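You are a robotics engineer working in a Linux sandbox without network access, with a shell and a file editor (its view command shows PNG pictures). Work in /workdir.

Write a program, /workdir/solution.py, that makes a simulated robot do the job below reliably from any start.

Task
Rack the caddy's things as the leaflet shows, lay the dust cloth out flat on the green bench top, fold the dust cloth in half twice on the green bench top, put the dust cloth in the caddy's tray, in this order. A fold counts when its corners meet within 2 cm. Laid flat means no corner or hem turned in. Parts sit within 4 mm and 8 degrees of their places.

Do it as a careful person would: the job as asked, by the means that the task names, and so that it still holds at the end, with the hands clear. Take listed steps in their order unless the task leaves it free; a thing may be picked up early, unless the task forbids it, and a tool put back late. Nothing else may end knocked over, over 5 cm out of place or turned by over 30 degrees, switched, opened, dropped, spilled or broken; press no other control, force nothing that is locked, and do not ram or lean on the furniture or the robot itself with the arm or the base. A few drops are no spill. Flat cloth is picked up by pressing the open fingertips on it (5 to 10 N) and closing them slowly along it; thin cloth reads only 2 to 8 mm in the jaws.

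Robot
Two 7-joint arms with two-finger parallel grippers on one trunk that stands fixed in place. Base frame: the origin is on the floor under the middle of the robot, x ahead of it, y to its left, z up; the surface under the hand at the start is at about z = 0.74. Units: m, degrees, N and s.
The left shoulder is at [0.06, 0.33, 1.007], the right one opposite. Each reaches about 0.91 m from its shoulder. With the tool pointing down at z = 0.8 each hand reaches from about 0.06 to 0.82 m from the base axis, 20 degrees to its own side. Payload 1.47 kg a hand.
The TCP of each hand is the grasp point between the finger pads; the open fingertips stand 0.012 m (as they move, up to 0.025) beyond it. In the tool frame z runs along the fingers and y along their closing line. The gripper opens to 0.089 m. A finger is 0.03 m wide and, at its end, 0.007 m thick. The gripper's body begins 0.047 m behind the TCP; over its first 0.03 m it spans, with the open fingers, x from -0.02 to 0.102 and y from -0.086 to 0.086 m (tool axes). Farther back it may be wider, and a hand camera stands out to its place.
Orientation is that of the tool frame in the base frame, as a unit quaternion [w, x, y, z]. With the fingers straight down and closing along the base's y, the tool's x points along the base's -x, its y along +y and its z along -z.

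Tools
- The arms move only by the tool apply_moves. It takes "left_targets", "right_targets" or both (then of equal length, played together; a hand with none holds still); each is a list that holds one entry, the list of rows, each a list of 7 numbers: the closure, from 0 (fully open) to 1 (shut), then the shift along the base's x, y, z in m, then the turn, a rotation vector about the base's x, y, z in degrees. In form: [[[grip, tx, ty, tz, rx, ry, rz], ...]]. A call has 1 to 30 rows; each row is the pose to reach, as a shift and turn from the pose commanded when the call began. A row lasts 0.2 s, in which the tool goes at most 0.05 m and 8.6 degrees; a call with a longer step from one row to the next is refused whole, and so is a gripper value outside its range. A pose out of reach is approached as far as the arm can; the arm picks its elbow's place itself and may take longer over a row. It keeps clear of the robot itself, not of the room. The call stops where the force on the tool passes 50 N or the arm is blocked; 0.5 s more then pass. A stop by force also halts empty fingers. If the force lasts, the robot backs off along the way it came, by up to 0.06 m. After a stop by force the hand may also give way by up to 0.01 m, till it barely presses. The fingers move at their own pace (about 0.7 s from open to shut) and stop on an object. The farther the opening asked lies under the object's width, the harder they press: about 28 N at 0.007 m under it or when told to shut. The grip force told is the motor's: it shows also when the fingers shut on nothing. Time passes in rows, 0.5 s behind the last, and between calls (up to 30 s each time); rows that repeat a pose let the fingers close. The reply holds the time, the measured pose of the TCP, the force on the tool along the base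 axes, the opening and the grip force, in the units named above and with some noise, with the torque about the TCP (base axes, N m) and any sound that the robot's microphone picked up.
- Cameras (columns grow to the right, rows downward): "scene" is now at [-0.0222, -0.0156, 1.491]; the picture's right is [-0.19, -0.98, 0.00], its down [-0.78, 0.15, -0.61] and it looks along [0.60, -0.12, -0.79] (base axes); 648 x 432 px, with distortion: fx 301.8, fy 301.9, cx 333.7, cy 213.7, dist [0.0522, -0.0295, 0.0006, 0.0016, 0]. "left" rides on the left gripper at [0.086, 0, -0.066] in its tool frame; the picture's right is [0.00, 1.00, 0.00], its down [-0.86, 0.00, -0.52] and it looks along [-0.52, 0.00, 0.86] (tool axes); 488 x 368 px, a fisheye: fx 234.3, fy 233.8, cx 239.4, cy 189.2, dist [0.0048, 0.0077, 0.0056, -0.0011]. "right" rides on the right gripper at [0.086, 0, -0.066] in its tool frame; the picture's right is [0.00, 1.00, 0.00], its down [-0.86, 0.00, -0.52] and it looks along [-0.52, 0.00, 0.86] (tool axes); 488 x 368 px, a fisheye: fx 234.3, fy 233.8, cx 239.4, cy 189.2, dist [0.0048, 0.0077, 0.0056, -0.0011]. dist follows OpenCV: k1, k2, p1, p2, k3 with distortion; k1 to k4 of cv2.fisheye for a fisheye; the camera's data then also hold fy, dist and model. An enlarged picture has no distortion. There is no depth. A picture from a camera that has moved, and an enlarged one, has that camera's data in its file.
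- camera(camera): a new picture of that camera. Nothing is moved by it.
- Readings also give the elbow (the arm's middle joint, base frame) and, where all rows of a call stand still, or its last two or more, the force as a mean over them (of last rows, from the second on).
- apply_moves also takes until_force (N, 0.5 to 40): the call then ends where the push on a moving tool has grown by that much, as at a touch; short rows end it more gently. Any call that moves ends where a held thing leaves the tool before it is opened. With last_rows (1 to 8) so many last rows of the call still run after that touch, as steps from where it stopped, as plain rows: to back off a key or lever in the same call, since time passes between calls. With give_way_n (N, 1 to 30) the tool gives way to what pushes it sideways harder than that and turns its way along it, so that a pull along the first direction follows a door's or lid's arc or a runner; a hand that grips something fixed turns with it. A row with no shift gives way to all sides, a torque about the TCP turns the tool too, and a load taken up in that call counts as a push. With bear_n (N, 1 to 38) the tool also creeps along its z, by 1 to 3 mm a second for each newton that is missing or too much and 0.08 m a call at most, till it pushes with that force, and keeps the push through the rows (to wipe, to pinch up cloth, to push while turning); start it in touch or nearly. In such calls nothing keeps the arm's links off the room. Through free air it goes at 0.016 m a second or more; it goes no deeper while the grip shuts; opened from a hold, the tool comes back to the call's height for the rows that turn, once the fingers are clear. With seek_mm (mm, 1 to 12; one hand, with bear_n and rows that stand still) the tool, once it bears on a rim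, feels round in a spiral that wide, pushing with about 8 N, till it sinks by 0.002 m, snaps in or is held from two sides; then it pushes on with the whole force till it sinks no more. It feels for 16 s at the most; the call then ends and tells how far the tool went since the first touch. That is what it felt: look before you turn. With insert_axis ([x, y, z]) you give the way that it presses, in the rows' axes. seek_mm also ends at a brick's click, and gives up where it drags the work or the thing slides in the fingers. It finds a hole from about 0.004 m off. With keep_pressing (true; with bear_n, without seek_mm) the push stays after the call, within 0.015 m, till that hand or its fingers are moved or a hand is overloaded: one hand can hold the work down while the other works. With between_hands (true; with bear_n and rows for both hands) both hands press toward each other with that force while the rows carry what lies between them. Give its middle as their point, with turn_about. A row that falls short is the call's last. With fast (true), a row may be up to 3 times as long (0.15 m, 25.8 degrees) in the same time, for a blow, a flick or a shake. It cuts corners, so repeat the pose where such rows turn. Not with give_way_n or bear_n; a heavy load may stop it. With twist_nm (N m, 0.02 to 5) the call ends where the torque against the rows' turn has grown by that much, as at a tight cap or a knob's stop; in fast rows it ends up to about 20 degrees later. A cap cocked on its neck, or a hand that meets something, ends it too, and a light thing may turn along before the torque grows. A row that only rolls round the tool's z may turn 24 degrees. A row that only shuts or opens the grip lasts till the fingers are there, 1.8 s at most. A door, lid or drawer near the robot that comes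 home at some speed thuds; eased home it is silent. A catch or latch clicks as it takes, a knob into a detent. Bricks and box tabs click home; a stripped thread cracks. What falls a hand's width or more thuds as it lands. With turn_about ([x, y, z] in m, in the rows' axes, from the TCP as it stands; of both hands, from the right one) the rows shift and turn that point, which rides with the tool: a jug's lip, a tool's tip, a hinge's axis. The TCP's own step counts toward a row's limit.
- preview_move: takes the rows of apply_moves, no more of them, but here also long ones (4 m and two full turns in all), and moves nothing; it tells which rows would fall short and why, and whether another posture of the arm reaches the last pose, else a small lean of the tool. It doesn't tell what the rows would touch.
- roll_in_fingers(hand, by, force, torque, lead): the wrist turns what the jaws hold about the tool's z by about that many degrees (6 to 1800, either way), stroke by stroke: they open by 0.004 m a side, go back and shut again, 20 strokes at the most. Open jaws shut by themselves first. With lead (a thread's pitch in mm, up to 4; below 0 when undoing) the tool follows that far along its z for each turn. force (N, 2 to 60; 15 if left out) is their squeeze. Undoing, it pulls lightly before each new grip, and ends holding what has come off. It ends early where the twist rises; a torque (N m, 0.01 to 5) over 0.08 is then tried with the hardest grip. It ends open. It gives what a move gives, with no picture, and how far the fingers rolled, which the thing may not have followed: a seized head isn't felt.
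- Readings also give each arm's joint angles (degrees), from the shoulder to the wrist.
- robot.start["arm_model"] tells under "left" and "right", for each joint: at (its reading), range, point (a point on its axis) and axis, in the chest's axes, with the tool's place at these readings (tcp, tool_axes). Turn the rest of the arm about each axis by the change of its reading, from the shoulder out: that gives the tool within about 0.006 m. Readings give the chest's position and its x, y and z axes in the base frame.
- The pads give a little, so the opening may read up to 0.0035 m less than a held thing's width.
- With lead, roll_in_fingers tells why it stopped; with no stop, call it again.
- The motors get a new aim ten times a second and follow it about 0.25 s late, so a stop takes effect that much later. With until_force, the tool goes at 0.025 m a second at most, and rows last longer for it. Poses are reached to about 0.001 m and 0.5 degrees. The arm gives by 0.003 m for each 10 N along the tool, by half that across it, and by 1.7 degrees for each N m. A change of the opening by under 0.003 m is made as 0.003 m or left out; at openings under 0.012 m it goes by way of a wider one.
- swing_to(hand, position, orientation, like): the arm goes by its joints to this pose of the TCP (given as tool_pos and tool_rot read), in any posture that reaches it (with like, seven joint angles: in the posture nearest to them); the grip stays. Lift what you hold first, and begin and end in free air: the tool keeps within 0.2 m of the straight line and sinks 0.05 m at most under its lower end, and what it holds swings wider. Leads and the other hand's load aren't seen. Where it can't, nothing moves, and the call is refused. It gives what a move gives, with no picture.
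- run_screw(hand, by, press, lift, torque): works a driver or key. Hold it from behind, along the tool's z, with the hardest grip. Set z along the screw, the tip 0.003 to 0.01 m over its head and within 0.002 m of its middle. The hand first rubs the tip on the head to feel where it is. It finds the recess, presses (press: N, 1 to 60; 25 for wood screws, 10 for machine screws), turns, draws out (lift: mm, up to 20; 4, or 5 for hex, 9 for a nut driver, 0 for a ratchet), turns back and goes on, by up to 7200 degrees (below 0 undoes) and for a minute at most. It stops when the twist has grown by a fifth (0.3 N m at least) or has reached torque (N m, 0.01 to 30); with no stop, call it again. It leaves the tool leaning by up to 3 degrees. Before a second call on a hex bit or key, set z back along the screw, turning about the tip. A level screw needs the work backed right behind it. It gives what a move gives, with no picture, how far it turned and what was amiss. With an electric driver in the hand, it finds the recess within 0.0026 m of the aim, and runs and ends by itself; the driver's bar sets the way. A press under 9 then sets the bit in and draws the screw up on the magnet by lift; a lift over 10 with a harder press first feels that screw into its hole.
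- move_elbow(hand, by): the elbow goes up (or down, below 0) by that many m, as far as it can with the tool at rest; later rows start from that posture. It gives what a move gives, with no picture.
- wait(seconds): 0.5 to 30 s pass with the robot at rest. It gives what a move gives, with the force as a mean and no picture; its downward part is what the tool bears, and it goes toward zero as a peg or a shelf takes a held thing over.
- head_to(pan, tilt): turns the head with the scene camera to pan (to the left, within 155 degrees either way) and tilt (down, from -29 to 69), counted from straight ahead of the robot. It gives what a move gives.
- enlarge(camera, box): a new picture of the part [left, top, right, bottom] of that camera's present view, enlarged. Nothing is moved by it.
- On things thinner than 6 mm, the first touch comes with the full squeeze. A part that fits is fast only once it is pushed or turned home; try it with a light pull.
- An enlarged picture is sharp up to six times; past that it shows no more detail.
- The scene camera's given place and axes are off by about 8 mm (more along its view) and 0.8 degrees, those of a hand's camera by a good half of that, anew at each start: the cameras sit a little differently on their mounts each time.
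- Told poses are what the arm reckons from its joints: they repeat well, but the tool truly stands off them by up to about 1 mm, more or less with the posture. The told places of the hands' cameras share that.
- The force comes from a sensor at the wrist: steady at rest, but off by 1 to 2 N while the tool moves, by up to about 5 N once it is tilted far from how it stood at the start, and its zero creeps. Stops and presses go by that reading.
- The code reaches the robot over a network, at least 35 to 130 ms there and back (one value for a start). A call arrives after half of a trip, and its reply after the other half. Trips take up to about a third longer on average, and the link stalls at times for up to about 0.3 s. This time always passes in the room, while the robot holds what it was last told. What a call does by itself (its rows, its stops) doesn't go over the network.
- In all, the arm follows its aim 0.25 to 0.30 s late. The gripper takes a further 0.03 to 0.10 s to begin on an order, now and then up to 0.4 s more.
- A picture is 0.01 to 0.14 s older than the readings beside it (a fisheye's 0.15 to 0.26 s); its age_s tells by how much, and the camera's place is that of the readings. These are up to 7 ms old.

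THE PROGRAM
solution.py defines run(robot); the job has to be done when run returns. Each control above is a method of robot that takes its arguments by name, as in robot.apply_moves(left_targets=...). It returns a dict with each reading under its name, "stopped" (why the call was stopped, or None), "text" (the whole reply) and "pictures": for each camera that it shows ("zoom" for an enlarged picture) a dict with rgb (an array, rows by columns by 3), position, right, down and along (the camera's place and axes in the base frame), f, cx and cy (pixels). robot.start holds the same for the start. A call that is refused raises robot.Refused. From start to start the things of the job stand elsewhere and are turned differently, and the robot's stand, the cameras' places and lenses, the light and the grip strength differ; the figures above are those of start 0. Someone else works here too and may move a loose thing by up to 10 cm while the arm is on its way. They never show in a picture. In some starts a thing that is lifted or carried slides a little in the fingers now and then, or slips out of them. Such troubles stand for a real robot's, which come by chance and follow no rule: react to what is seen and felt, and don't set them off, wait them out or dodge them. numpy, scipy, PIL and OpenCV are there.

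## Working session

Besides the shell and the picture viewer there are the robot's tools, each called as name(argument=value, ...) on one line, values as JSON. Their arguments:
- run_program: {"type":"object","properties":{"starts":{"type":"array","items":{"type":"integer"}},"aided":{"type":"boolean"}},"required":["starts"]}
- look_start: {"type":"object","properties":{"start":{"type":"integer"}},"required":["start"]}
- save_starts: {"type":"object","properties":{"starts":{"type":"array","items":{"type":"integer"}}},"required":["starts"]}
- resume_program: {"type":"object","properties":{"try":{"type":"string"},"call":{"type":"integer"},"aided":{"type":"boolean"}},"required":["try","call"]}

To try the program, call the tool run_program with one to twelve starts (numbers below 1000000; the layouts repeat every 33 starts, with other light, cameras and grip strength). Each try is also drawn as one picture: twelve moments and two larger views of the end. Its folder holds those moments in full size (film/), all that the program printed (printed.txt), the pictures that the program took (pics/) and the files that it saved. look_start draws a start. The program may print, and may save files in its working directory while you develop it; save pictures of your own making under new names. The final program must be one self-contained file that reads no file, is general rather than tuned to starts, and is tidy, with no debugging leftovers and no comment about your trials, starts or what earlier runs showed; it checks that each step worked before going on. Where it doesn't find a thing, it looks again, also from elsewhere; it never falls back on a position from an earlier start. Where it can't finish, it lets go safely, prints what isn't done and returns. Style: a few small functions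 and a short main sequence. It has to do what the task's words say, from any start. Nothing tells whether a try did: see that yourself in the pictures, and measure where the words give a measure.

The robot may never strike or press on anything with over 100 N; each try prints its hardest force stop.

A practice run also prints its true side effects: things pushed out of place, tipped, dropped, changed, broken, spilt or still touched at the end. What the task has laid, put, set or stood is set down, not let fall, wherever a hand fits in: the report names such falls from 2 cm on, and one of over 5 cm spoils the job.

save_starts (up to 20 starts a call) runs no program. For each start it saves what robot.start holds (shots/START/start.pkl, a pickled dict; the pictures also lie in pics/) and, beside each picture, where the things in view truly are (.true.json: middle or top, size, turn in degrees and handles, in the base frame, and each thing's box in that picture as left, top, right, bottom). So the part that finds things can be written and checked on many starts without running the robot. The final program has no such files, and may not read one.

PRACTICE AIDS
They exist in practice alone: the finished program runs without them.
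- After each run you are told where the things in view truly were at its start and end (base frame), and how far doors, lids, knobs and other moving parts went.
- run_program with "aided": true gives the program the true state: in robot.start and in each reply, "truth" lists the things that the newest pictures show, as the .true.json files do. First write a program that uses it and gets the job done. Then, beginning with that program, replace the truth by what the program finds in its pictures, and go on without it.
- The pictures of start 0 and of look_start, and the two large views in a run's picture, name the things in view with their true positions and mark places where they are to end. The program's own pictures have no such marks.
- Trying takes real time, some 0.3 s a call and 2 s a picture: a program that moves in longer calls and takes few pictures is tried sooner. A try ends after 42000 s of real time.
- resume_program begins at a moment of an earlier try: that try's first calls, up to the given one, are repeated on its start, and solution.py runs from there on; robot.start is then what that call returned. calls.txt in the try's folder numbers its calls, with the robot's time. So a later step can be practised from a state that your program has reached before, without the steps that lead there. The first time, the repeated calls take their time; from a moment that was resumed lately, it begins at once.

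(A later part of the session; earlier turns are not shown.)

View /workdir/runs/021_start14/film.png

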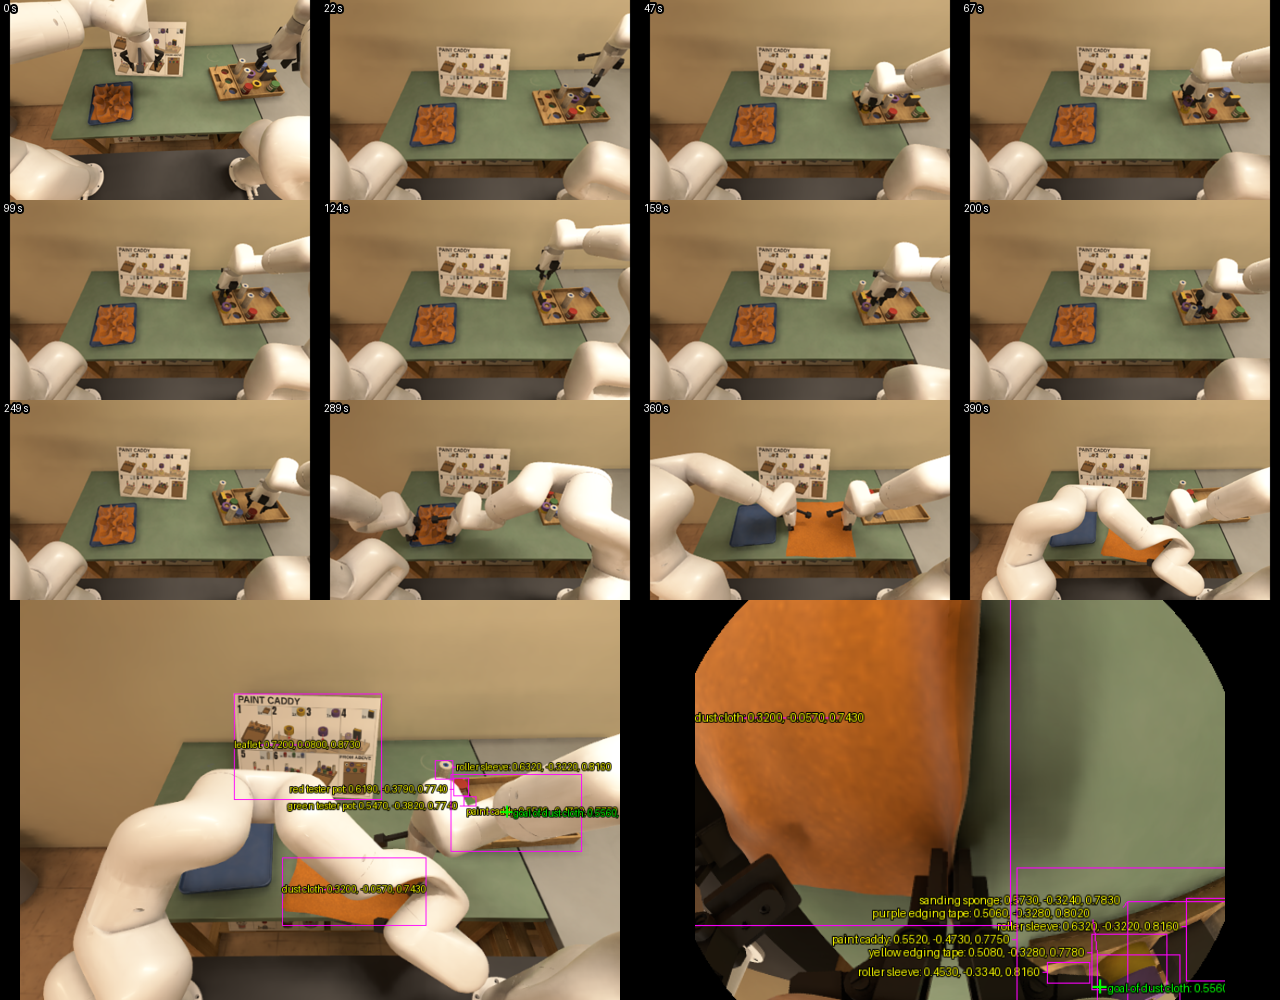

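```bash
cd /workdir; wc -l dev/src/*; cat dev/src/a_base.py; cat dev/m_all.py; cat dev/build.sh
```

```text
  208 dev/src/a_base.py
  138 dev/src/b_vision.py
  163 dev/src/c_caddy.py
  175 dev/src/d_rack.py
   60 dev/src/e_sight.py
  291 dev/src/f_cloth.py
   47 dev/src/g_job.py
 1082 total
"""Racks the paint caddy's things, then spreads, folds and stows the dust cloth.

Lengths are in metres and angles in degrees, in the base frame unless said otherwise.
"""
import re
from dataclasses import dataclass
from typing import NamedTuple

import cv2
import numpy as np
from scipy.ndimage import map_coordinates
from scipy.spatial.transform import Rotation

BENCH_Z = 0.74
OPEN = 0.089
TIP = 0.0245  # from the TCP to the ends of the shut fingers
CAMERA_OFFSET = 0.086  # from the fingers to the hand's camera
SIDE = {"left": 1, "right": -1}
SHOULDER = {"left": np.array([0.06, 0.33, 1.007]), "right": np.array([0.06, -0.33, 1.007])}


class Failed(Exception):
    """A step did not work."""


# ------------------------------------------------------------------ geometry

def unit(angle):
    return np.array([np.cos(np.radians(angle)), np.sin(np.radians(angle))])


def heading(vector):
    return np.degrees(np.arctan2(vector[1], vector[0]))


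def wrap(angle, about=0.0, period=360.0):
    return (angle - about + period / 2) % period - period / 2 + about


def distance(a, b):
    return np.linalg.norm(np.subtract(a, b), axis=-1)


def turned(points, angle):
    return np.asarray(points) @ np.array([unit(angle), unit(angle + 90)])


def placed(points, frame):
    """Points given in a frame (x, y, yaw), in the base frame."""
    return turned(points, frame[2]) + frame[:2]


class Pose(NamedTuple):
    """A hand: its fingertips, the side its camera is on, the way its fingers lean, its opening."""
    x: float
    y: float
    z: float
    yaw: float
    lean_x: float = 0.0
    lean_y: float = 0.0
    width: float = OPEN

    @property
    def xy(self):
        return np.array(self[:2])

    @property
    def rotation(self):
        lean = Rotation.from_rotvec([self.lean_y, -self.lean_x, 0], degrees=True)
        return lean * Rotation.from_euler("xz", [180, self.yaw], degrees=True)

    @property
    def tcp(self):
        return self[:3] - self.rotation.apply([0, 0, TIP])

    def but(self, **changes):
        return self._replace(**changes)

    def moved(self, xy=(0, 0), up=0.0):
        return self.but(x=self.x + xy[0], y=self.y + xy[1], z=self.z + up)

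    def leaning(self, lean):
        return self.but(lean_x=self.lean_x + lean[0], lean_y=self.lean_y + lean[1])


def bearing(hand, xy):
    return heading(xy - SHOULDER[hand][:2])


def reaches(hand, pose):
    """Whether the arm can stretch or fold to this pose without winding up its wrist."""
    axis = pose.rotation.apply([0, 0, 1])
    wrist = pose.tcp - 0.247 * axis - SHOULDER[hand]
    stretch = np.hypot(wrist @ axis, np.linalg.norm(np.cross(wrist, axis)) - 0.076)
    return 0.18 < stretch < 0.635 and abs(wrap(pose.yaw - bearing(hand, pose.xy))) < 168


def in_reach(hand, pose, way=None, headroom=0.0):
    """The pose, leaning outward or inward (or along way) no more than reaching it takes."""
    way = unit(bearing(hand, pose.xy)) if way is None else way
    leans = (pose.leaning(angle * way) for angle in sorted(range(-30, 60, 2), key=abs))
    return next((p for p in leans if reaches(hand, p.moved(up=headroom))), pose.leaning(45 * way))


# -------------------------------------------------------------------- robot

class Rig:
    """The robot, moved by absolute poses, with what is known about its cameras."""

    def __init__(self, robot):
        self.robot = robot
        self.readings = dict(robot.start)
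        self.widths = dict.fromkeys(SIDE, OPEN)
        self.mounts = {camera: np.zeros(6) for camera in ("scene", *SIDE)}
        self.gains = {}

    def call(self, tool, **arguments):
        try:
            reply = getattr(self.robot, tool)(**arguments)
        except self.robot.Refused as refusal:
            raise Failed(f"{tool} was refused: {refusal}") from None
        self.readings.update(reply)
        return reply

    def pose(self, hand):
        rotation = Rotation.from_quat(np.roll(self.readings[hand + "_tool_rot"], -1))
        fingers = rotation.apply([0, 0, 1])
        tip = self.readings[hand + "_tool_pos"] + TIP * fingers
        lean = unit(heading(fingers)) * np.degrees(np.arctan2(np.hypot(*fingers[:2]), -fingers[2]))
        upright = Rotation.from_rotvec([-lean[1], lean[0], 0], degrees=True) * rotation
        yaw = wrap(heading(upright.apply([1, 0, 0])), bearing(hand, tip[:2]))
        return Pose(*tip, yaw, *lean, self.widths[hand])

    def gap(self, hand):
        return self.readings[hand + "_gripper_width"]

    def holds(self, hand, width):
        """Whether the jaws press on something about this wide."""
        return self.readings[hand + "_grip_force"] > 1.5 and -0.009 < self.gap(hand) - width < 0.003

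    def push(self, hand):
        return self.readings[hand + "_contact_force"][2]

    def move(self, paths, step=0.044, turn=8.0, rest=0, roll=False, resumes=12, **options):
        """Leads each hand through its pose or list of poses. Tells whether until_force ended it.

        A hand never turns its camera toward its own shoulder, unless roll asks for the shortest turns.
        """
        keys = np.stack([np.vstack([self.pose(hand), path]) for hand, path in paths.items()], axis=1)
        for k, hand in enumerate(paths):
            yaws = [wrap(key[3], bearing(hand, key[:2])) for key in keys[:, k]]
            keys[:, k, 3] = np.unwrap(yaws, period=360) if roll else yaws
        rows = []
        for a, b in zip(keys, keys[1:]):
            count = max(1, distance(a[:, :3], b[:, :3]).max() / step, distance(a[:, 3:6], b[:, 3:6]).max() / turn)
            rows += list(np.linspace(a, b, int(np.ceil(count)) + 1)[1:])
        rows += [keys[-1]] * rest
        origin = keys[0]
        while rows:
            count = next((n for n, row in enumerate(rows) if n == 30 or abs(row - origin)[:, 3].max() > 160), len(rows))
            stop = self._play(list(paths), origin, rows[:count], options) or ""
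            if "left the tool" in stop and resumes:  # callers check their grip once the move is over
                left = np.array(rows[int(re.search(r"row (\d+)", stop)[1]) - 1:])
                return self.move(dict(zip(paths, left.swapaxes(0, 1))), step, turn, 0, roll, resumes - 1, **options)
            if "as much as was asked" in stop:
                return True
            if stop:
                raise Failed(stop)
            origin, rows = rows[count - 1], rows[count:]
        return False

    def _play(self, hands, origin, rows, options):
        targets = {}
        for k, hand in enumerate(hands):
            start, poses = Pose(*origin[k]), [Pose(*row[k]) for row in rows]
            targets[hand + "_targets"] = [np.array([
                [np.clip(1 - p.width / OPEN, 0, 1), *(p.tcp - start.tcp),
                 *(p.rotation * start.rotation.inv()).as_rotvec(degrees=True)] for p in poses]).tolist()]
            self.widths[hand] = poses[-1].width
        return self.call("apply_moves", **targets, **options)["stopped"]

    def grip(self, hand, width):
        self.move({hand: self.pose(hand).but(width=width)})

    def let_go(self, hand, width, height):
        self.grip(hand, width)
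        pose = self.pose(hand)
        self.move({hand: [pose.moved(up=0.03), in_reach(hand, pose.but(z=max(height, pose.z + 0.04)))]})

    def swing(self, hand, pose, like=None):
        way = bearing(hand, pose.xy)
        like = like or [-SIDE[hand] * way, 10, 0, 100, 0, 70, SIDE[hand] * wrap(pose.yaw - way)]
        self.call("swing_to", hand=hand, position=pose.tcp.tolist(), like=[float(a) for a in like],
                  orientation=np.roll(pose.rotation.as_quat(), 1).tolist())

    def park(self, hand):
        self.swing(hand, Pose(0.22, 0.68 * SIDE[hand], 1.06, 65 * SIDE[hand]))

    def view(self, camera, box=None):
        if box is None:
            picture = self.call("camera", camera=camera)["pictures"][camera]
        else:
            picture = self.call("enlarge", camera=camera, box=box)["pictures"]["zoom"]
        view = View(picture, self.mounts[camera])
        if camera not in self.gains:
            self.gains[camera] = BENCH_COLOUR / bench_colour(view)
        view.rgb *= self.gains[camera]
        return view
VARIANT=START//33%2; INSET=(0.065,0.08)[VARIANT]; SLACK=0.012
def run(robot):
    rig=begin(robot); note('VARIANT',VARIANT,'INSET',INSET)
    try: do_job(rig)
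    except Failed as e: print('FAILED',e); rig.log('fail',SIDE); rig.view('scene'); rig.view('right')
#!/bin/bash
# usage: build.sh MAIN.py  (dev build)
cd /workdir; cat dev/src/[a-y]_*.py dev/debug.py "$@" > solution.py; python3 -c "import ast;ast.parse(open('solution.py').read())"
```

```bash
cd /workdir; cat dev/src/f_cloth.py; cat dev/src/g_job.py
```

```text
# -------------------------------------------------------- handling the cloth

HEM_GRIP = 0.026  # how much of a hem the fingers take when it juts over the bench's edge
FLAP = 0.021  # from a pinch's middle to the hem beside it
ELBOW_OUT = {"left": [35, 50, 30, 100, -85, 55, -147],  # postures in which a hand can lean far over at the edge
             "right": [-10, 40, 60, 140, -118, 66, 52]}
VIEW_BOX = [60, 40, 420, 280]


class Zone(NamedTuple):
    """The free part of the bench: its near edge and its middle."""
    edge: float
    y: float


def finger_end(width):
    """How far the fingers stand beyond the TCP at this opening."""
    return np.interp(width, [0, 0.035, 0.05, 0.07, OPEN], [TIP, TIP, 0.0228, 0.0184, 0.012])


def with_width(pose, width, still):
    """The pose at another opening, with the finger on the side still staying where it is."""
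    _, closing, fingers = pose.rotation.as_matrix().T
    shift = (closing * np.sign(closing[:2] @ still) * (pose.width - width) / 2
             + fingers * (finger_end(pose.width) - finger_end(width)))
    return pose.moved(shift[:2], shift[2]).but(width=width)


def poses(rig, hands=SIDE):
    return {hand: rig.pose(hand) for hand in hands}


def check_cloth_held(rig, hands):
    if any(rig.gap(hand) < 0.0006 for hand in hands):
        raise Failed("the cloth is not in the fingers")


def withdraw(rig):
    """Takes both hands up and apart."""
    rig.move({hand: in_reach(hand, pose.moved(0.03 * SIDE[hand] * LEFT).but(z=max(pose.z, 0.87))) for hand, pose in poses(rig).items()})
    rig.swing("left", Pose(0.4, 0.45, 1.0, 0))
    rig.swing("right", Pose(0.45, -0.2, 1.02, 0))
    rig.move({hand: pose.but(width=OPEN) for hand, pose in poses(rig).items()})


def look_down(rig, xy, yaw=0.0):
    pose = Pose(*xy - 0.045 * unit(yaw), 1.045, yaw, *12 * unit(yaw))
    too_far = distance(pose.xy, SHOULDER["right"][:2]) - 0.82
    rig.move({"right": in_reach("right", pose.moved(-max(too_far, 0) * unit(yaw)), unit(yaw))}, rest=1)
    return rig.view("right", VIEW_BOX)


def see_cloth(rig, zone, z=BENCH_Z + 0.002):
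    withdraw(rig)
    middle = np.array([zone.edge + CLOTH / 2, zone.y])
    outline = Outline(look_down(rig, middle), middle, z)
    rig.seen(outline, zone)
    return outline


def pressing(hand, xy, z, yaw, width, lean=0):
    """A pose with both fingertips on the plane z, turned from yaw no more than reaching it takes."""
    for turn in range(0, 40, 4):
        way = unit(wrap(yaw + SIDE[hand] * turn, bearing(hand, xy), 180))
        pose = in_reach(hand, Pose(*xy, z, yaw + SIDE[hand] * turn, *lean * way, width), way, headroom=0.06)
        tilt = np.hypot(pose.lean_x, pose.lean_y)
        if tilt < 47 and reaches(hand, pose.moved(up=0.06)):
            return pose.moved(up=0.015 * np.sin(np.radians(tilt)))
    raise Failed("the cloth is out of reach")


def touch_down(rig, holds, gap):
    rig.move({hand: [in_reach(hand, hold.but(z=0.88)), hold.moved(up=0.04), hold.moved(up=gap)] for hand, hold in holds.items()})
    for hand, hold in holds.items():
        if not rig.move({hand: hold.moved(up=-0.012)}, step=0.005, until_force=3):
            raise Failed("the fingers felt nothing under them")


def pinch(rig, holds, gap=0.012):
    """Pinches the cloth up with these hands, wider and harder with one that missed it."""
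    for force in (8, 10, 12):
        touch_down(rig, holds, gap)
        rig.move(poses(rig, holds), rest=3, bear_n=force)
        rig.move({hand: [pose.but(width=pose.width / 2), pose.but(width=0)] for hand, pose in poses(rig, holds).items()},
                 rest=1, bear_n=force)
        rig.move({hand: pose.moved(up=0.03) for hand, pose in poses(rig, holds).items()}, step=0.015)
        rig.log('pinched', holds)
        holds = {hand: hold.but(width=hold.width + 0.008) for hand, hold in holds.items() if rig.gap(hand) < 0.0006}
        if not holds:
            return
    raise Failed("the cloth could not be pinched up")


def push_back_leaflet(rig, zone):
    """Nudges the leaflet's stand back where it leaves the cloth no room."""
    for _ in range(3):
        foot = nearest_obstacle(look_down(rig, np.array([zone.edge + CLOTH / 2, zone.y])), zone); note('foot', foot - [X0[0], 0])
        if foot[0] > zone.edge + CLOTH + 0.017:
            return
        start = in_reach("right", Pose(*foot - 0.035 * AWAY, BENCH_Z + 0.008, 90, 30, 0, 0), AWAY, 0.06)
        end = in_reach("right", start.but(x=zone.edge + CLOTH + 0.01), AWAY)
        rig.move({"right": [start.moved(-0.04 * AWAY, 0.1), start]})
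        rig.move({"right": end}, until_force=15); rig.log('nudged')
        rig.move({"right": start.moved(-0.04 * AWAY, 0.1)})


def corner_holds(outline, z):
    """Pinches at the two corners of the outline's near hem."""
    return {hand: pressing(hand, outline.corner(NEAR, side) + turned((0.029, -side * inset), outline.yaw), z, outline.yaw + 92, 0.045, lean)
            for (hand, side), inset, lean in zip(SIDE.items(), (0.01, 0.02), (0, 30))}


def hang_and_lay(rig, zone):
    """Hangs the cloth taut from its held corners and lays it toward the robot.

    The hands open beyond the bench's edge, where the pinched hem can spring out.
    """
    start = poses(rig)
    span = start["left"].xy - start["right"].xy
    middle, half, askew = start["right"].xy + span / 2, distance(span, 0) / 2 - 0.004, wrap(heading(span) - 90)

    def pair(xy, z, half, askew=0.0):
        return {hand: in_reach(hand, Pose(*xy + SIDE[hand] * half * unit(90 + askew), z, 90 * round(pose.yaw / 90) + askew, width=0))
                for hand, pose in start.items()}

    def follow(pairs, **options):
        rig.move({hand: [pair[hand] for pair in pairs] for hand in SIDE}, **options)

    free = np.array([0.52, zone.y])
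    rig.move({hand: in_reach(hand, pose.but(z=0.93)) for hand, pose in start.items()}, step=0.035)
    follow([pair(0.7 * middle + 0.3 * free, 1.09, half, 0.6 * askew), pair(free, 1.1, half)], step=0.04)
    check_cloth_held(rig, SIDE)
    follow([pair(free, 1.1, CLOTH / 2)], step=0.005, until_force=2)
    half = distance(rig.pose("left").xy, rig.pose("right").xy) / 2 - 0.003
    rig.log(f'taut {half:.3f}', SIDE)
    way = [pair((zone.edge + x, zone.y) * np.ones(2), z, half) for x, z in ((0.3, 1.06), (0.25, 1.005), (0.02, 0.775), (-0.03, 0.75))]
    follow(way[:1], step=0.035, rest=1)
    follow(way[1:], step=0.025)
    check_cloth_held(rig, SIDE)
    rig.move({hand: pose.but(width=0.05) for hand, pose in poses(rig).items()}, rest=1)
    rig.move({hand: pose.moved(-0.01 * AWAY, 0.06) for hand, pose in poses(rig).items()}, step=0.02)


def draw_in(rig, outline, places):
    """Draws the spread cloth along with a fingertip on each far corner, till these are at their places."""
    shifts = {hand: places[hand] - outline.corner(FAR, side) for hand, side in SIDE.items()}
    ends = {hand: Pose(*places[hand] - (0.024, side * 0.028), BENCH_Z + 0.004, -90 * side, 10, 0, 0) for hand, side in SIDE.items()}
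    touch_down(rig, {hand: in_reach(hand, end, AWAY, 0.06).moved(-shifts[hand]) for hand, end in ends.items()}, 0.012)
    rig.move(poses(rig), rest=2, bear_n=5)
    rig.move({hand: pose.moved(shifts[hand]) for hand, pose in poses(rig).items()}, step=0.008, bear_n=5)
    rig.log('drawn', SIDE)


def spread_cloth(rig, zone, holds):
    """Lays the cloth out flat; gives its outline."""
    places = {hand: np.array([zone.edge + CLOTH + 0.006, zone.y + side * (CLOTH / 2 - 0.002)]) for hand, side in SIDE.items()}
    pinch(rig, holds, gap=0.03)
    for _ in range(2):
        hang_and_lay(rig, zone)
        outline = see_cloth(rig, zone)
        for _ in range(2):
            draw_in(rig, outline, places)
            outline = see_cloth(rig, zone)
            if all(distance(outline.corner(FAR, side), places[hand]) < 0.012 for hand, side in SIDE.items()):
                break
        if outline.dent() < 0.016:
            return outline
        pinch(rig, corner_holds(outline, BENCH_Z + 0.002))
    raise Failed("the cloth would not lie flat")


def fold_once(rig, zone, outline):
    """Lifts the cloth by its middle line and lays it away from the robot, the right corners jutting over the edge.

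    The right hand keeps hold of the crease. Gives the frame of the middle of the hems.
    """
    width = 0.05
    middles = {hand: (outline.corner(NEAR, side) + outline.corner(FAR, side)) / 2 - 0.005 * AWAY for hand, side in SIDE.items()}
    way = heading(middles["left"] - middles["right"])
    pinch(rig, {hand: pressing(hand, middles[hand] - side * FLAP * unit(way), BENCH_Z + 0.002, way + 90 * (side + 1), width)
                for hand, side in SIDE.items()})
    start, hang = poses(rig), (CLOTH - width) / 2
    half = distance(start["left"].xy, start["right"].xy) / 2
    askew = -7

    def pair(x, z):
        return {hand: in_reach(hand, Pose(*placed((0, side * half), (zone.edge + x - 0.007, zone.y, askew)), BENCH_Z + z, askew - 90 * side, width=0))
                for hand, side in SIDE.items()}

    rig.move({hand: in_reach(hand, pose.but(z=BENCH_Z + hang + 0.025)) for hand, pose in start.items()}, step=0.02)
    rig.move(pair(-0.02, hang + 0.02), step=0.025, rest=1)
    way = [pair(x, z) for x, z in ((-0.015, hang - 0.03), (0.03, hang - 0.045), (hang - 0.045, 0.04), (hang, 0.012))]
    rig.move({hand: [step[hand] for step in way] for hand in SIDE}, step=0.02)
    check_cloth_held(rig, SIDE)
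    free_crease(rig, "left")
    return np.r_[placed((-hang - 0.003, 0), (zone.edge + hang - 0.007, zone.y, askew)), askew]


def free_crease(rig, hand):
    """Lets a pinched crease go and strokes it down."""
    rig.move({hand: rig.pose(hand).but(width=0.024)}, rest=1)
    pose = rig.pose(hand)
    rig.move({hand: [in_reach(hand, pose.moved(x * AWAY, z)) for x, z in ((0, 0.008), (0.03, 0.012), (0.03, 0.06))]}, step=0.012)


def grip_hem(rig, hand, zone, y):
    """Comes up under the hems that jut over the edge and shuts on their faces."""
    hold = Pose(zone.edge - 0.004, y, BENCH_Z + 0.002, 90, np.interp(zone.edge, (0.26, 0.33), (35, 50)), 0, 0)
    wide = with_width(hold, 0.085, -AWAY)
    rig.swing(hand, wide.moved((-0.02, 0.03 * SIDE[hand]), 0.1), ELBOW_OUT[hand])
    note('joints', rig.readings[hand + '_joint angles'])
    rig.move({hand: [wide.moved(x * AWAY, z) for x, z in ((-0.03, 0.07), (-0.03, -0.02), (-0.018, -0.042), (-0.002, -0.042))]}, step=0.02)
    arc = ((-0.002, -0.032), (-0.008, -0.022), (-0.011, -0.011), (-0.008, -0.002), (0, 0))
    rig.move({hand: [wide.moved(x * AWAY, z) for x, z in arc]}, step=0.005)
    rig.move({hand: [with_width(hold, width, -AWAY) for width in np.linspace(0.075, 0, 7)]}, rest=2)
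    rig.log('hem', [hand]); rig.view(hand); _corners(rig, 'hem')
    check_cloth_held(rig, [hand])


def free_hem(rig, hand, back):
    """Opens the upper finger and draws the lower one out from under the hems."""
    opened = with_width(rig.pose(hand), 0.03, back)
    rig.move({hand: opened}, rest=1)
    rig.move({hand: [opened.moved(0.015 * back), opened.moved(0.03 * back, 0.02), opened.moved(0.035 * back, 0.06)]}, step=0.01)


def fold_again(rig, zone, strip):
    """Turns the right half of the strip over onto its left half, by its hems and its crease."""
    way = strip[2]
    rig.move({"left": in_reach("left", rig.pose("left").moved(0.08 * LEFT, 0.08))}); note('strip', strip - [X0[0], 0, 0]); rig.peek((zone.edge + 0.1, zone.y), 0.2)
    grip_hem(rig, "left", zone, placed((0, FLAP - CLOTH / 2), strip)[1])
    near, far = rig.pose("left"), rig.pose("right").but(lean_x=0, lean_y=0)

    def mirrored(xy, spring):
        return placed(turned(xy - strip[:2], -way) * (1, -1) + spring, strip)

    near_goal = Pose(*mirrored(near.xy, (0.006, -0.005)), BENCH_Z + 0.016, 270 + 2 * way, *38 * unit(2 * way), 0)
    far_goal = Pose(*mirrored(far.xy, (0, -0.016)), BENCH_Z + 0.016, far.yaw - 180, width=0)

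    def between(start, goal, share, z, turn):
        pose = Pose(*np.add(start, share * np.subtract(goal, start)))
        return pose.but(z=BENCH_Z + z, yaw=start.yaw + turn * (goal.yaw - start.yaw))

    arch = ((0.02, 0.025, 0.08), (0.1, 0.06, 0.3), (0.25, 0.1, 0.45), (0.5, 0.12, 0.5), (0.75, 0.1, 0.58), (0.9, 0.06, 0.75), (0.97, 0.03, 0.95), (1, 0.016, 1))
    for part in (arch[:4], arch[4:]):
        rig.move({"left": [between(near, near_goal, *key) for key in part],
                  "right": [in_reach("right", between(far, far_goal, *key).moved(-SLACK * np.sin(np.pi * key[2]) * unit(way))) for key in part]}, step=0.02, roll=True)
        rig.log('arch', SIDE)
        rig.peek((zone.edge + 0.08, zone.y + 0.05), 0.15)
    check_cloth_held(rig, SIDE)
    free_crease(rig, "right")
    free_hem(rig, "left", -unit(way))


def push_to_edge(rig, zone, packet):
    """Pushes the folded cloth by its creases till its hems jut over the edge."""
    start = in_reach("right", Pose(packet.rim[:, 0].max() + 0.03, packet.centre[1], BENCH_Z + 0.003, 0, width=0), AWAY, 0.06)
    start = start.moved(up=0.015 * np.sin(np.radians(start.lean_x)) + finger_end(OPEN) - TIP).but(width=OPEN)
    end = start.but(x=zone.edge - HEM_GRIP + CLOTH / 2 + 0.011)
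    rig.move({"right": [start.moved(up=0.06), start]})
    rig.move({"right": [end, end.moved(0.01 * AWAY), end.moved(0.01 * AWAY, 0.04)]}, step=0.008)


def lift_packet(rig, zone, packet):
    """Takes the folded cloth by its four hems."""
    grip_hem(rig, "right", zone, packet.corner(NEAR, 1)[1] - INSET)
    hold = rig.pose("right")
    rig.move({"right": [in_reach("right", hold.moved(x * AWAY, z).but(lean_x=min(lean, hold.lean_x)))
                        for x, z, lean in ((0.01, 0.04, 50), (0.06, 0.12, 35), (0.1, 0.2, 20), (0.06, 0.31, 15))]}, step=0.02)
    rig.peek((zone.edge + 0.1, hold.y), 0.14, 0.95)
    check_cloth_held(rig, ["right"])


def lay_packet(rig, caddy):
    """Lays the hanging packet in the middle of the caddy's tray, with the rack not behind the hand."""
    yaw = min(wrap(caddy[2] + np.array([0, 90, 180]), bearing("right", caddy[:2])), key=lambda yaw: abs(yaw - bearing("right", caddy[:2]) + 25))

    def pose(x, z, lean):
        return in_reach("right", Pose(*placed((x, CLOTH / 4 - INSET), np.r_[caddy[:2], yaw]), TRAY_Z + z, yaw + 90, *lean * unit(yaw), 0))

    rig.move({"right": [pose(0.05, 0.305, 15), pose(0.08, 0.19, 15)]}, step=0.025, rest=1); note('lay yaw', yaw, 'bearing', bearing("right", caddy[:2]), 'rack', wrap(caddy[2] + 90 - yaw))
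    rig.peek(caddy[:2], 0.16, 0.8)
    way = ((0.08, 0.15, 15), (0.05, 0.13, 17), (-0.005, 0.085, 20), (-0.04, 0.04, 24), (HEM_GRIP - CLOTH / 4, 0.012, 26))
    rig.move({"right": [pose(*key) for key in way]}, step=0.015)
    rig.log('laid'); note('joints', rig.readings['right_joint angles']); rig.peek(caddy[:2], 0.16)
    check_cloth_held(rig, ["right"])
    opened = with_width(rig.pose("right"), 0.03, unit(yaw))
    rig.move({"right": opened}, rest=1)
    rig.move({"right": [opened.moved(-0.008 * unit(yaw), 0.015), *(in_reach("right", opened.moved(-0.02 * unit(yaw), z)) for z in (0.06, 0.16))]}, step=0.01)


# ------------------------------------------------------------------ the job

def clear_zone(rig, survey):
    """Makes room for the spread cloth between its heap and the caddy."""
    scene = rig.view("scene")
    heap = Outline(scene, (0.62, 0.25), 0.76)
    caddy_end = placed(CADDY_CORNERS, survey.frame)[:, 1].max()
    y = min(heap.rim[:, 1].min() - 0.215, np.clip(caddy_end + 0.2, -0.05, 0))
    survey = slide_caddy(rig, survey, survey.frame[:2] - max(caddy_end + 0.2 - y, 0) * LEFT)
    zone = Zone(bench_edge(look_down(rig, np.array([bench_edge(scene, 0) + 0.15, y])), y), y); note('zone', *zone, 'true', X0[0])
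    push_back_leaflet(rig, zone)
    return zone, heap, survey


def heap_holds(rig, heap):
    heap = Outline(look_down(rig, heap.centre, bearing("right", heap.centre)), heap.centre, 0.75)
    holds = corner_holds(heap, 0.7465)
    for hand in ("right", "left"):
        rig.swing(hand, in_reach(hand, holds[hand].but(z=0.9)))
    return holds


def do_job(rig):
    rig.park("left")
    rig.call("head_to", pan=0, tilt=50); X0[0] = rig.true('green bench top')[0]['top'][0] - 0.32 if rig.true('green bench top') else 0
    survey = survey_caddy(rig, calibrate(rig, find_caddy(rig)))
    home = survey.frame[:2]
    survey = slide_caddy(rig, survey, racking_spot(survey, bench_edge(rig.view("scene"), 0)))
    try:
        survey = rack_things(rig, survey); note('RACKED', rig.readings['t'])
    except Failed as e:
        note('RACKING FAILED', e); survey = survey_caddy(rig, survey.frame)
    zone, heap, survey = clear_zone(rig, survey)
    outline = spread_cloth(rig, zone, heap_holds(rig, heap)); note('FLAT')
    fold_again(rig, zone, fold_once(rig, zone, outline))
    packet = see_cloth(rig, zone, 0.746); note('FOLD2')
    push_to_edge(rig, zone, packet)
    survey = survey_caddy(rig, survey.frame)
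    packet = see_cloth(rig, zone, 0.746); note('PUSHED')
    lift_packet(rig, zone, packet)
    lay_packet(rig, survey.frame)
    look_down(rig, survey.frame[:2], bearing("right", survey.frame[:2])); _tray(rig, 'INTRAY')
    survey = slide_caddy(rig, survey, home)
    look_down(rig, survey.frame[:2], bearing("right", survey.frame[:2])); _tray(rig, 'HOME')
    rig.park("right")
```

```bash
cd /workdir; cat dev/src/b_vision.py dev/src/c_caddy.py
```

```text
# ------------------------------------------------------------------- vision

BENCH_COLOUR = np.array([105, 120, 85], np.float32)  # all pictures are balanced to this


class View:
    """A picture and its camera. mount is the camera's shift and turn from its told place."""

    def __init__(self, picture, mount):
        self.picture, self.mount = picture, mount
        self.rgb = picture["rgb"].astype(np.float32) + 1
        self.axes = np.array([picture["right"], picture["down"], picture["along"]])
        self.position = np.array(picture["position"])

    def pixels(self, points, mount=None):
        mount = self.mount if mount is None else mount
        local = ((points - self.position) @ self.axes.T - mount[:3]) @ Rotation.from_rotvec(mount[3:]).as_matrix()
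        flat = local[..., :2] / np.maximum(local[..., 2:], 1e-3)
        radius = np.linalg.norm(flat, axis=-1, keepdims=True) + 1e-9
        model, k = self.picture.get("model"), self.picture.get("dist")
        if model == "fisheye":
            angle = np.arctan(radius)
            flat = flat * angle / radius * np.polyval([*k[::-1], 1], angle ** 2)
        elif model == "radial":
            square, skew = np.minimum(radius ** 2, 2.5), np.array([k[3], k[2]])
            flat = flat * (np.polyval([k[4], k[1], k[0], 1], square) + 2 * (flat @ skew)[..., None]) + square * skew
        focus = [self.picture["f"], self.picture.get("fy", self.picture["f"])]
        return flat * focus + [self.picture["cx"], self.picture["cy"]]

    def plan(self, points, z):
        """The colours at these points of a level plane; black outside the picture."""
        pixels = self.pixels(np.dstack([points, np.full(points.shape[:2], z)]))
        return cv2.remap(self.rgb, pixels.astype(np.float32), None, cv2.INTER_LINEAR)


def grid(centre, half, cell):
    """Points of a level rectangle: x along the columns, y along the rows."""
    x, y = (np.arange(-h, h, cell) for h in np.broadcast_to(half, 2))
    return np.dstack(np.meshgrid(x, y)) + centre


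def chroma(rgb):
    rgb = np.log(np.maximum(rgb, 1.0))
    return rgb[..., ::2] - rgb[..., 1:2]


def likeness(rgb, colour, spread):
    return np.exp(-0.5 * (distance(chroma(rgb), chroma(np.array(colour, float))) / spread) ** 2)


def bench_colour(view):
    """The commonest of the greener colours on the plane of the bench."""
    rgb = view.plan(grid((0.7, 0), (0.3, 0.55), 0.008), BENCH_Z).reshape(-1, 3)
    rgb = rgb[rgb.min(axis=1) > 20]
    greenness = -chroma(rgb).max(axis=1)
    return np.median(rgb[greenness > np.percentile(greenness, 98) - 0.09], axis=0)


def side_edges(corners, z, count):
    """Edge samples (x, y, z, inward x, inward y) along a face that lies left of these corners."""
    samples = []
    for a, b in zip(corners, corners[1:]):
        inward = unit(heading(np.subtract(b, a)) + 90)
        samples += [(*point, z, *inward) for point in np.linspace(a, b, count + 2)[1:-1]]
    return np.array(samples)


def box_edges(centre, half, z, count, hole=False):
    corners = centre + np.multiply(half, [(-1, -1), (1, -1), (1, 1), (-1, 1), (-1, -1)])
    return side_edges(corners[::-1] if hole else corners, z, count)


def round_edges(centre, radius, z, count, hole=False):
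    outward = unit(np.arange(count) * 360 / count).T
    return np.c_[centre + radius * outward, np.full(count, z), outward if hole else -outward]


def edges_at(edges, frame):
    return np.c_[placed(edges[:, :2], frame), edges[:, 2], turned(edges[:, 3:], frame[2])]


def match_edges(shade, points, edges, yaws):
    """For each point of a plan: how well a bright face with these edges fits there, and at what yaw."""
    cell = points[0, 1, 0] - points[0, 0, 0]
    slope = np.dstack(np.gradient(cv2.GaussianBlur(shade.astype(np.float32), (0, 0), 1.0))[::-1])
    slope /= np.linalg.norm(slope, axis=2, keepdims=True) + 4
    half = int(distance(edges[:, :2], 0).max() / cell) + 2
    scores = []
    for yaw in yaws:
        samples = edges_at(edges, (0, 0, yaw))
        kernel = np.zeros((2 * half + 1, 2 * half + 1, 2), np.float32)
        np.add.at(kernel, tuple(np.round(samples[:, 1::-1].T / cell).astype(int) + half), samples[:, 3:])
        scores.append(sum(cv2.filter2D(slope[..., i], -1, kernel[..., i], borderType=cv2.BORDER_CONSTANT)
                          for i in range(2)) / len(edges))
    return np.max(scores, axis=0), np.array(yaws)[np.argmax(scores, axis=0)]


def trace_edges(view, shade, edges, mount, span):
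    """Seeks the edges within span pixels: which are found, where, their normals, how many are in view."""
    points, inward = edges[:, :3], np.c_[edges[:, 3:], np.zeros(len(edges))]
    pixels = view.pixels(points, mount)
    along = view.pixels(points + 1e-3 * np.cross(inward, [0, 0, 1]), mount) - pixels
    along /= np.linalg.norm(along, axis=1, keepdims=True) + 1e-9
    across = along[:, ::-1] * [1, -1]
    offsets = np.arange(-span, span + 0.1, 0.5)
    lines = [pixels[:, None] + offsets[:, None] * across[:, None] + s * along[:, None] for s in (-1.5, 0, 1.5)]
    values = map_coordinates(shade, np.array(lines).T[::-1], order=1, cval=-1e4).mean(axis=2).T
    slope = np.gradient(values, 0.5, axis=1)
    peak = slope.argmax(axis=1).clip(1, len(offsets) - 2)
    before, top, after = (slope[np.arange(len(peak)), peak + d] for d in (-1, 0, 1))
    side_hidden = ((view.position - points) * inward).sum(axis=1) > -0.015
    in_view = side_hidden & (values.min(axis=1) > -300)
    found = in_view & (top > 4) & (top >= before) & (top >= after)
    offset = offsets[peak] + 0.25 * (before - after) / np.minimum(before - 2 * top + after, -1e-6)
    return found, (pixels + offset[:, None] * across)[found], across[found], in_view.sum()


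def fit_edges(views, shading, edges, frame, spans, mount_play=1e-6):
    """Fits a frame (x, y, yaw) and the camera's mount to the edges; adds the share of them that fit."""
    shades = [cv2.GaussianBlur(shading(view.rgb).astype(np.float32), (0, 0), 0.7) for view in views]
    guess = state = np.r_[frame, views[0].mount]
    play = np.r_[0.02, 0.02, 10, np.repeat([mount_play, 2 * mount_play], 3)]
    for span in spans:
        traces = [trace_edges(view, shade, edges_at(edges, state), state[3:], span) for view, shade in zip(views, shades)]

        def misses(trial):
            points = edges_at(edges, trial)[:, :3]
            return np.concatenate([((view.pixels(points[found], trial[3:]) - pixels) * normals).sum(axis=1)
                                   for view, (found, pixels, normals, _) in zip(views, traces)])

        slopes = np.array([(misses(state + change) - misses(state)) / 0.01 for change in 0.01 * np.diag(play)]).T
        for tolerance in (span / 2, span / 4, span / 8, span / 8):
            miss = misses(state)
            weighted = slopes.T / (1 + (miss / tolerance) ** 2)
            state = state - play * np.linalg.solve(weighted @ slopes + np.eye(9), weighted @ miss + (state - guess) / play)
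    return state[:3], state[3:], np.sum(abs(misses(state)) < 0.8) / max(sum(t[3] for t in traces), len(edges) / 3)


# ------------------------------------------------- the caddy and its things
# The caddy's frame has its origin in the middle of the tray and y toward the rack.

TRAY_Z, RACK_Z, WALL_Z, PIN_Z = 0.746, 0.766, 0.776, 0.811
CADDY_MIDDLE = np.array([0, 0.057])
CADDY_CORNERS = np.array([(-0.118, -0.118), (0.118, -0.118), (0.118, 0.232), (-0.118, 0.232)])
CADDY_EDGES = np.vstack([
    side_edges([(-0.118, 0.115), *CADDY_CORNERS[:2], (0.118, 0.115)], WALL_Z, 20),
    side_edges([(0.118, 0.125), *CADDY_CORNERS[2:], (-0.118, 0.125)], RACK_Z, 16),
    box_edges((0, 0), (0.112, 0.112), WALL_Z, 20, hole=True),
    box_edges((0.03, 0.2033), (0.0285, 0.0135), RACK_Z, 6, hole=True),
    *(round_edges((x, 0.1468), 0.022, RACK_Z, 24, hole=True) for x in (-0.072, 0, 0.072))])
CADDY_WALLS = box_edges((0, 0), (0.115, 0.115), WALL_Z, 21)
CADDY_COLUMNS = np.array([(-0.036, 0.2033, 0.012, PIN_Z), (-0.09, 0.2033, 0.004, PIN_Z), (0.09, 0.2033, 0.004, PIN_Z),
                          *((x, y, 0.003, WALL_Z) for x, y in CADDY_WALLS[:, :2]),  # x, y, radius, top
                          *((x, 0.174, 0.062, RACK_Z) for x in (-0.06, 0, 0.06))])


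@dataclass(eq=False)
class Thing:
    name: str
    colour: tuple      # of its top
    edges: np.ndarray  # of its top
    width: float
    height: float
    squeeze: float     # how far under its width the jaws are asked to close
    place: tuple       # in the caddy's frame
    seat: float        # the height of its foot when racked
    entry: float       # the height at which its foot meets the rack
    round: bool = True

    @property
    def radius(self):
        return self.width / 2 if self.round else 0.029

    def shading(self, rgb):
        return likeness(rgb, self.colour, 0.22) * rgb.sum(axis=-1) * (80 / sum(self.colour))


TAPE = np.vstack([round_edges((0, 0), 0.024, 0, 36), round_edges((0, 0), 0.014, 0, 18, hole=True)])
SLEEVE = np.vstack([round_edges((0, 0), 0.0175, 0, 36), round_edges((0, 0), 0.0085, 0, 18, hole=True)])
POT, SPONGE = round_edges((0, 0), 0.021, 0, 36), box_edges((0, 0), (0.024, 0.009), 0, 12)
THINGS = [  # in the leaflet's order
    Thing("yellow tape", (175, 149, 49), TAPE, 0.048, 0.024, 0.005, (-0.036, 0.2033), RACK_Z, PIN_Z),
    Thing("purple tape", (105, 77, 103), TAPE, 0.048, 0.024, 0.005, (-0.036, 0.2033), RACK_Z + 0.024, PIN_Z),
    Thing("sponge", (176, 148, 47), SPONGE, 0.024, 0.075, 0.011, (0.03, 0.2033), TRAY_Z, RACK_Z, round=False),
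    Thing("sleeve", (158, 151, 116), SLEEVE, 0.035, 0.1, 0.008, (0.09, 0.2033), RACK_Z, PIN_Z),
    Thing("sleeve", (158, 151, 116), SLEEVE, 0.035, 0.1, 0.008, (-0.09, 0.2033), RACK_Z, PIN_Z),
    Thing("blue pot", (91, 101, 129), POT, 0.042, 0.056, 0.005, (-0.072, 0.1468), TRAY_Z, RACK_Z),
    Thing("green pot", (83, 119, 63), POT, 0.042, 0.056, 0.005, (0, 0.1468), TRAY_Z, RACK_Z),
    Thing("red pot", (155, 70, 56), POT, 0.042, 0.056, 0.005, (0.072, 0.1468), TRAY_Z, RACK_Z)]


def woodiness(rgb):
    return rgb @ np.array([1, -0.5, -0.3], np.float32)


def search_caddy(view, centre, half):
    """The caddy's rough frame within half of centre."""
    points = grid(centre, np.add(half, 0.25), 0.004)
    score, yaw = match_edges(woodiness(view.plan(points, 0.772)), points, CADDY_EDGES, np.arange(-180, 180, 3))
    best = np.unravel_index(score.argmax(), score.shape)
    return np.r_[points[best], yaw[best]]


def fit_caddy(view, guess):
    """The caddy's frame in this view, or None."""
    frame, _, share = fit_edges([view], woodiness, CADDY_EDGES, guess, (6, 3, 2))
    if share < 0.5:
        frame, _, share = fit_edges([view], woodiness, CADDY_EDGES, search_caddy(view, guess[:2], 0.12), (8, 6, 3, 2))
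    note('caddy', frame, share)
    return frame if share > 0.4 else None


def find_top(view, thing, z, centre, half, avoid=()):
    """The frame of the thing's top on the plane z within half of centre, or None."""
    points = grid(centre, half + 0.035, 0.0015)
    edges = thing.edges + [0, 0, z, 0, 0]
    score, yaw = match_edges(thing.shading(view.plan(points, z)), points, edges, range(0, 1 if thing.round else 180, 4))
    score[abs(points - centre).max(axis=2) > half] = 0
    for spot in avoid:
        score[distance(points, spot[:2]) < 0.033] = 0
    best = np.unravel_index(score.argmax(), score.shape)
    frame, _, share = fit_edges([view], thing.shading, edges, np.r_[points[best], yaw[best]], (4, 3, 2))
    SCORES.append((thing.name, round(half, 3), round(float(score[best]), 2), round(float(share), 2)))
    return frame if score[best] > 0.45 and share > 0.45 else None


class Survey:
    """The caddy's frame, its racked things and where the loose ones stand, from one view."""

    def __init__(self, view, frame):
        self.frame, self.loose = frame, {}
        self.racked = [thing for thing in THINGS if self._seated(view, thing)]
        if THINGS[1] in self.racked:  # the purple tape hides the yellow one that bears it
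            self.racked = list(dict.fromkeys([THINGS[0], *self.racked]))
        for thing in THINGS:
            taken = [*(placed(t.place, frame) for t in (thing, *self.racked)), *self.loose.values()]
            spot = thing not in self.racked and find_top(view, thing, TRAY_Z + thing.height, frame[:2], 0.2, taken)
            if isinstance(spot, np.ndarray):
                self.loose[thing] = spot

    def _seated(self, view, thing):
        place = placed(thing.place, self.frame)
        top = find_top(view, thing, thing.seat + thing.height, place, 0.006)
        return top is not None and distance(top[:2], place) < 0.005

    def obstacles(self, apart_from=(0, 0), by=0.015):
        """Upright columns (x, y, radius, top) that the hand has to miss."""
        columns = np.array([
            *np.c_[placed(CADDY_COLUMNS[:, :2], self.frame), CADDY_COLUMNS[:, 2:]],
            *((*placed(t.place, self.frame), t.radius, t.seat + t.height) for t in self.racked),
            *((*spot[:2], t.radius, TRAY_Z + t.height) for t, spot in self.loose.items())])
        return columns[distance(columns[:, :2], apart_from) > by]


def overview(frame, yaw):
    return in_reach("right", Pose(*placed((0, 0.04), frame) - 0.016 * unit(yaw), 0.95, yaw))


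def find_caddy(rig):
    """The caddy's rough frame, from the head."""
    rig.park("right")
    frame = search_caddy(rig.view("scene"), (0.62, -0.3), (0.25, 0.5))
    rig.swing("right", overview(frame, bearing("right", frame[:2])))
    return frame


def calibrate(rig, guess):
    """Finds how the right camera sits on its mount, from three sides; gives the caddy's frame."""
    views = []
    for turn in (0, -80, 80):
        rig.move({"right": overview(guess, bearing("right", guess[:2]) + turn)}, rest=1)
        views.append(rig.view("right"))
    guess = search_caddy(views[0], guess[:2], 0.12)
    frame, mount, share = fit_edges(views, woodiness, CADDY_EDGES, guess, (10, 6, 4, 3, 2), 0.004)
    note('mount', mount * 1000, share)
    if share < 0.5:
        raise Failed("the caddy was not found")
    rig.mounts["right"] = mount
    return frame


def survey_caddy(rig, guess):
    """Looks at the caddy from one side after another, till all its things are accounted for."""
    surveys = []
    for turn in (0, 180, 90, 270):
        yaw = wrap(guess[2], bearing("right", guess[:2]), 180) + turn
        yaw = bearing("right", guess[:2]) + np.clip(wrap(yaw - bearing("right", guess[:2])), -150, 150)
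        rig.move({"right": overview(guess, yaw)}, rest=1)
        view = rig.view("right")
        frame = fit_caddy(view, guess)
        guess = find_caddy(rig) if frame is None else frame
        if frame is not None:
            surveys.append(Survey(view, frame))
            rig.audit(surveys[-1])
            if len(surveys[-1].racked) + len(surveys[-1].loose) == len(THINGS):
                break
    if not surveys:
        raise Failed("the caddy was not found")
    return max(surveys, key=lambda survey: len(survey.racked) + len(survey.loose))
```

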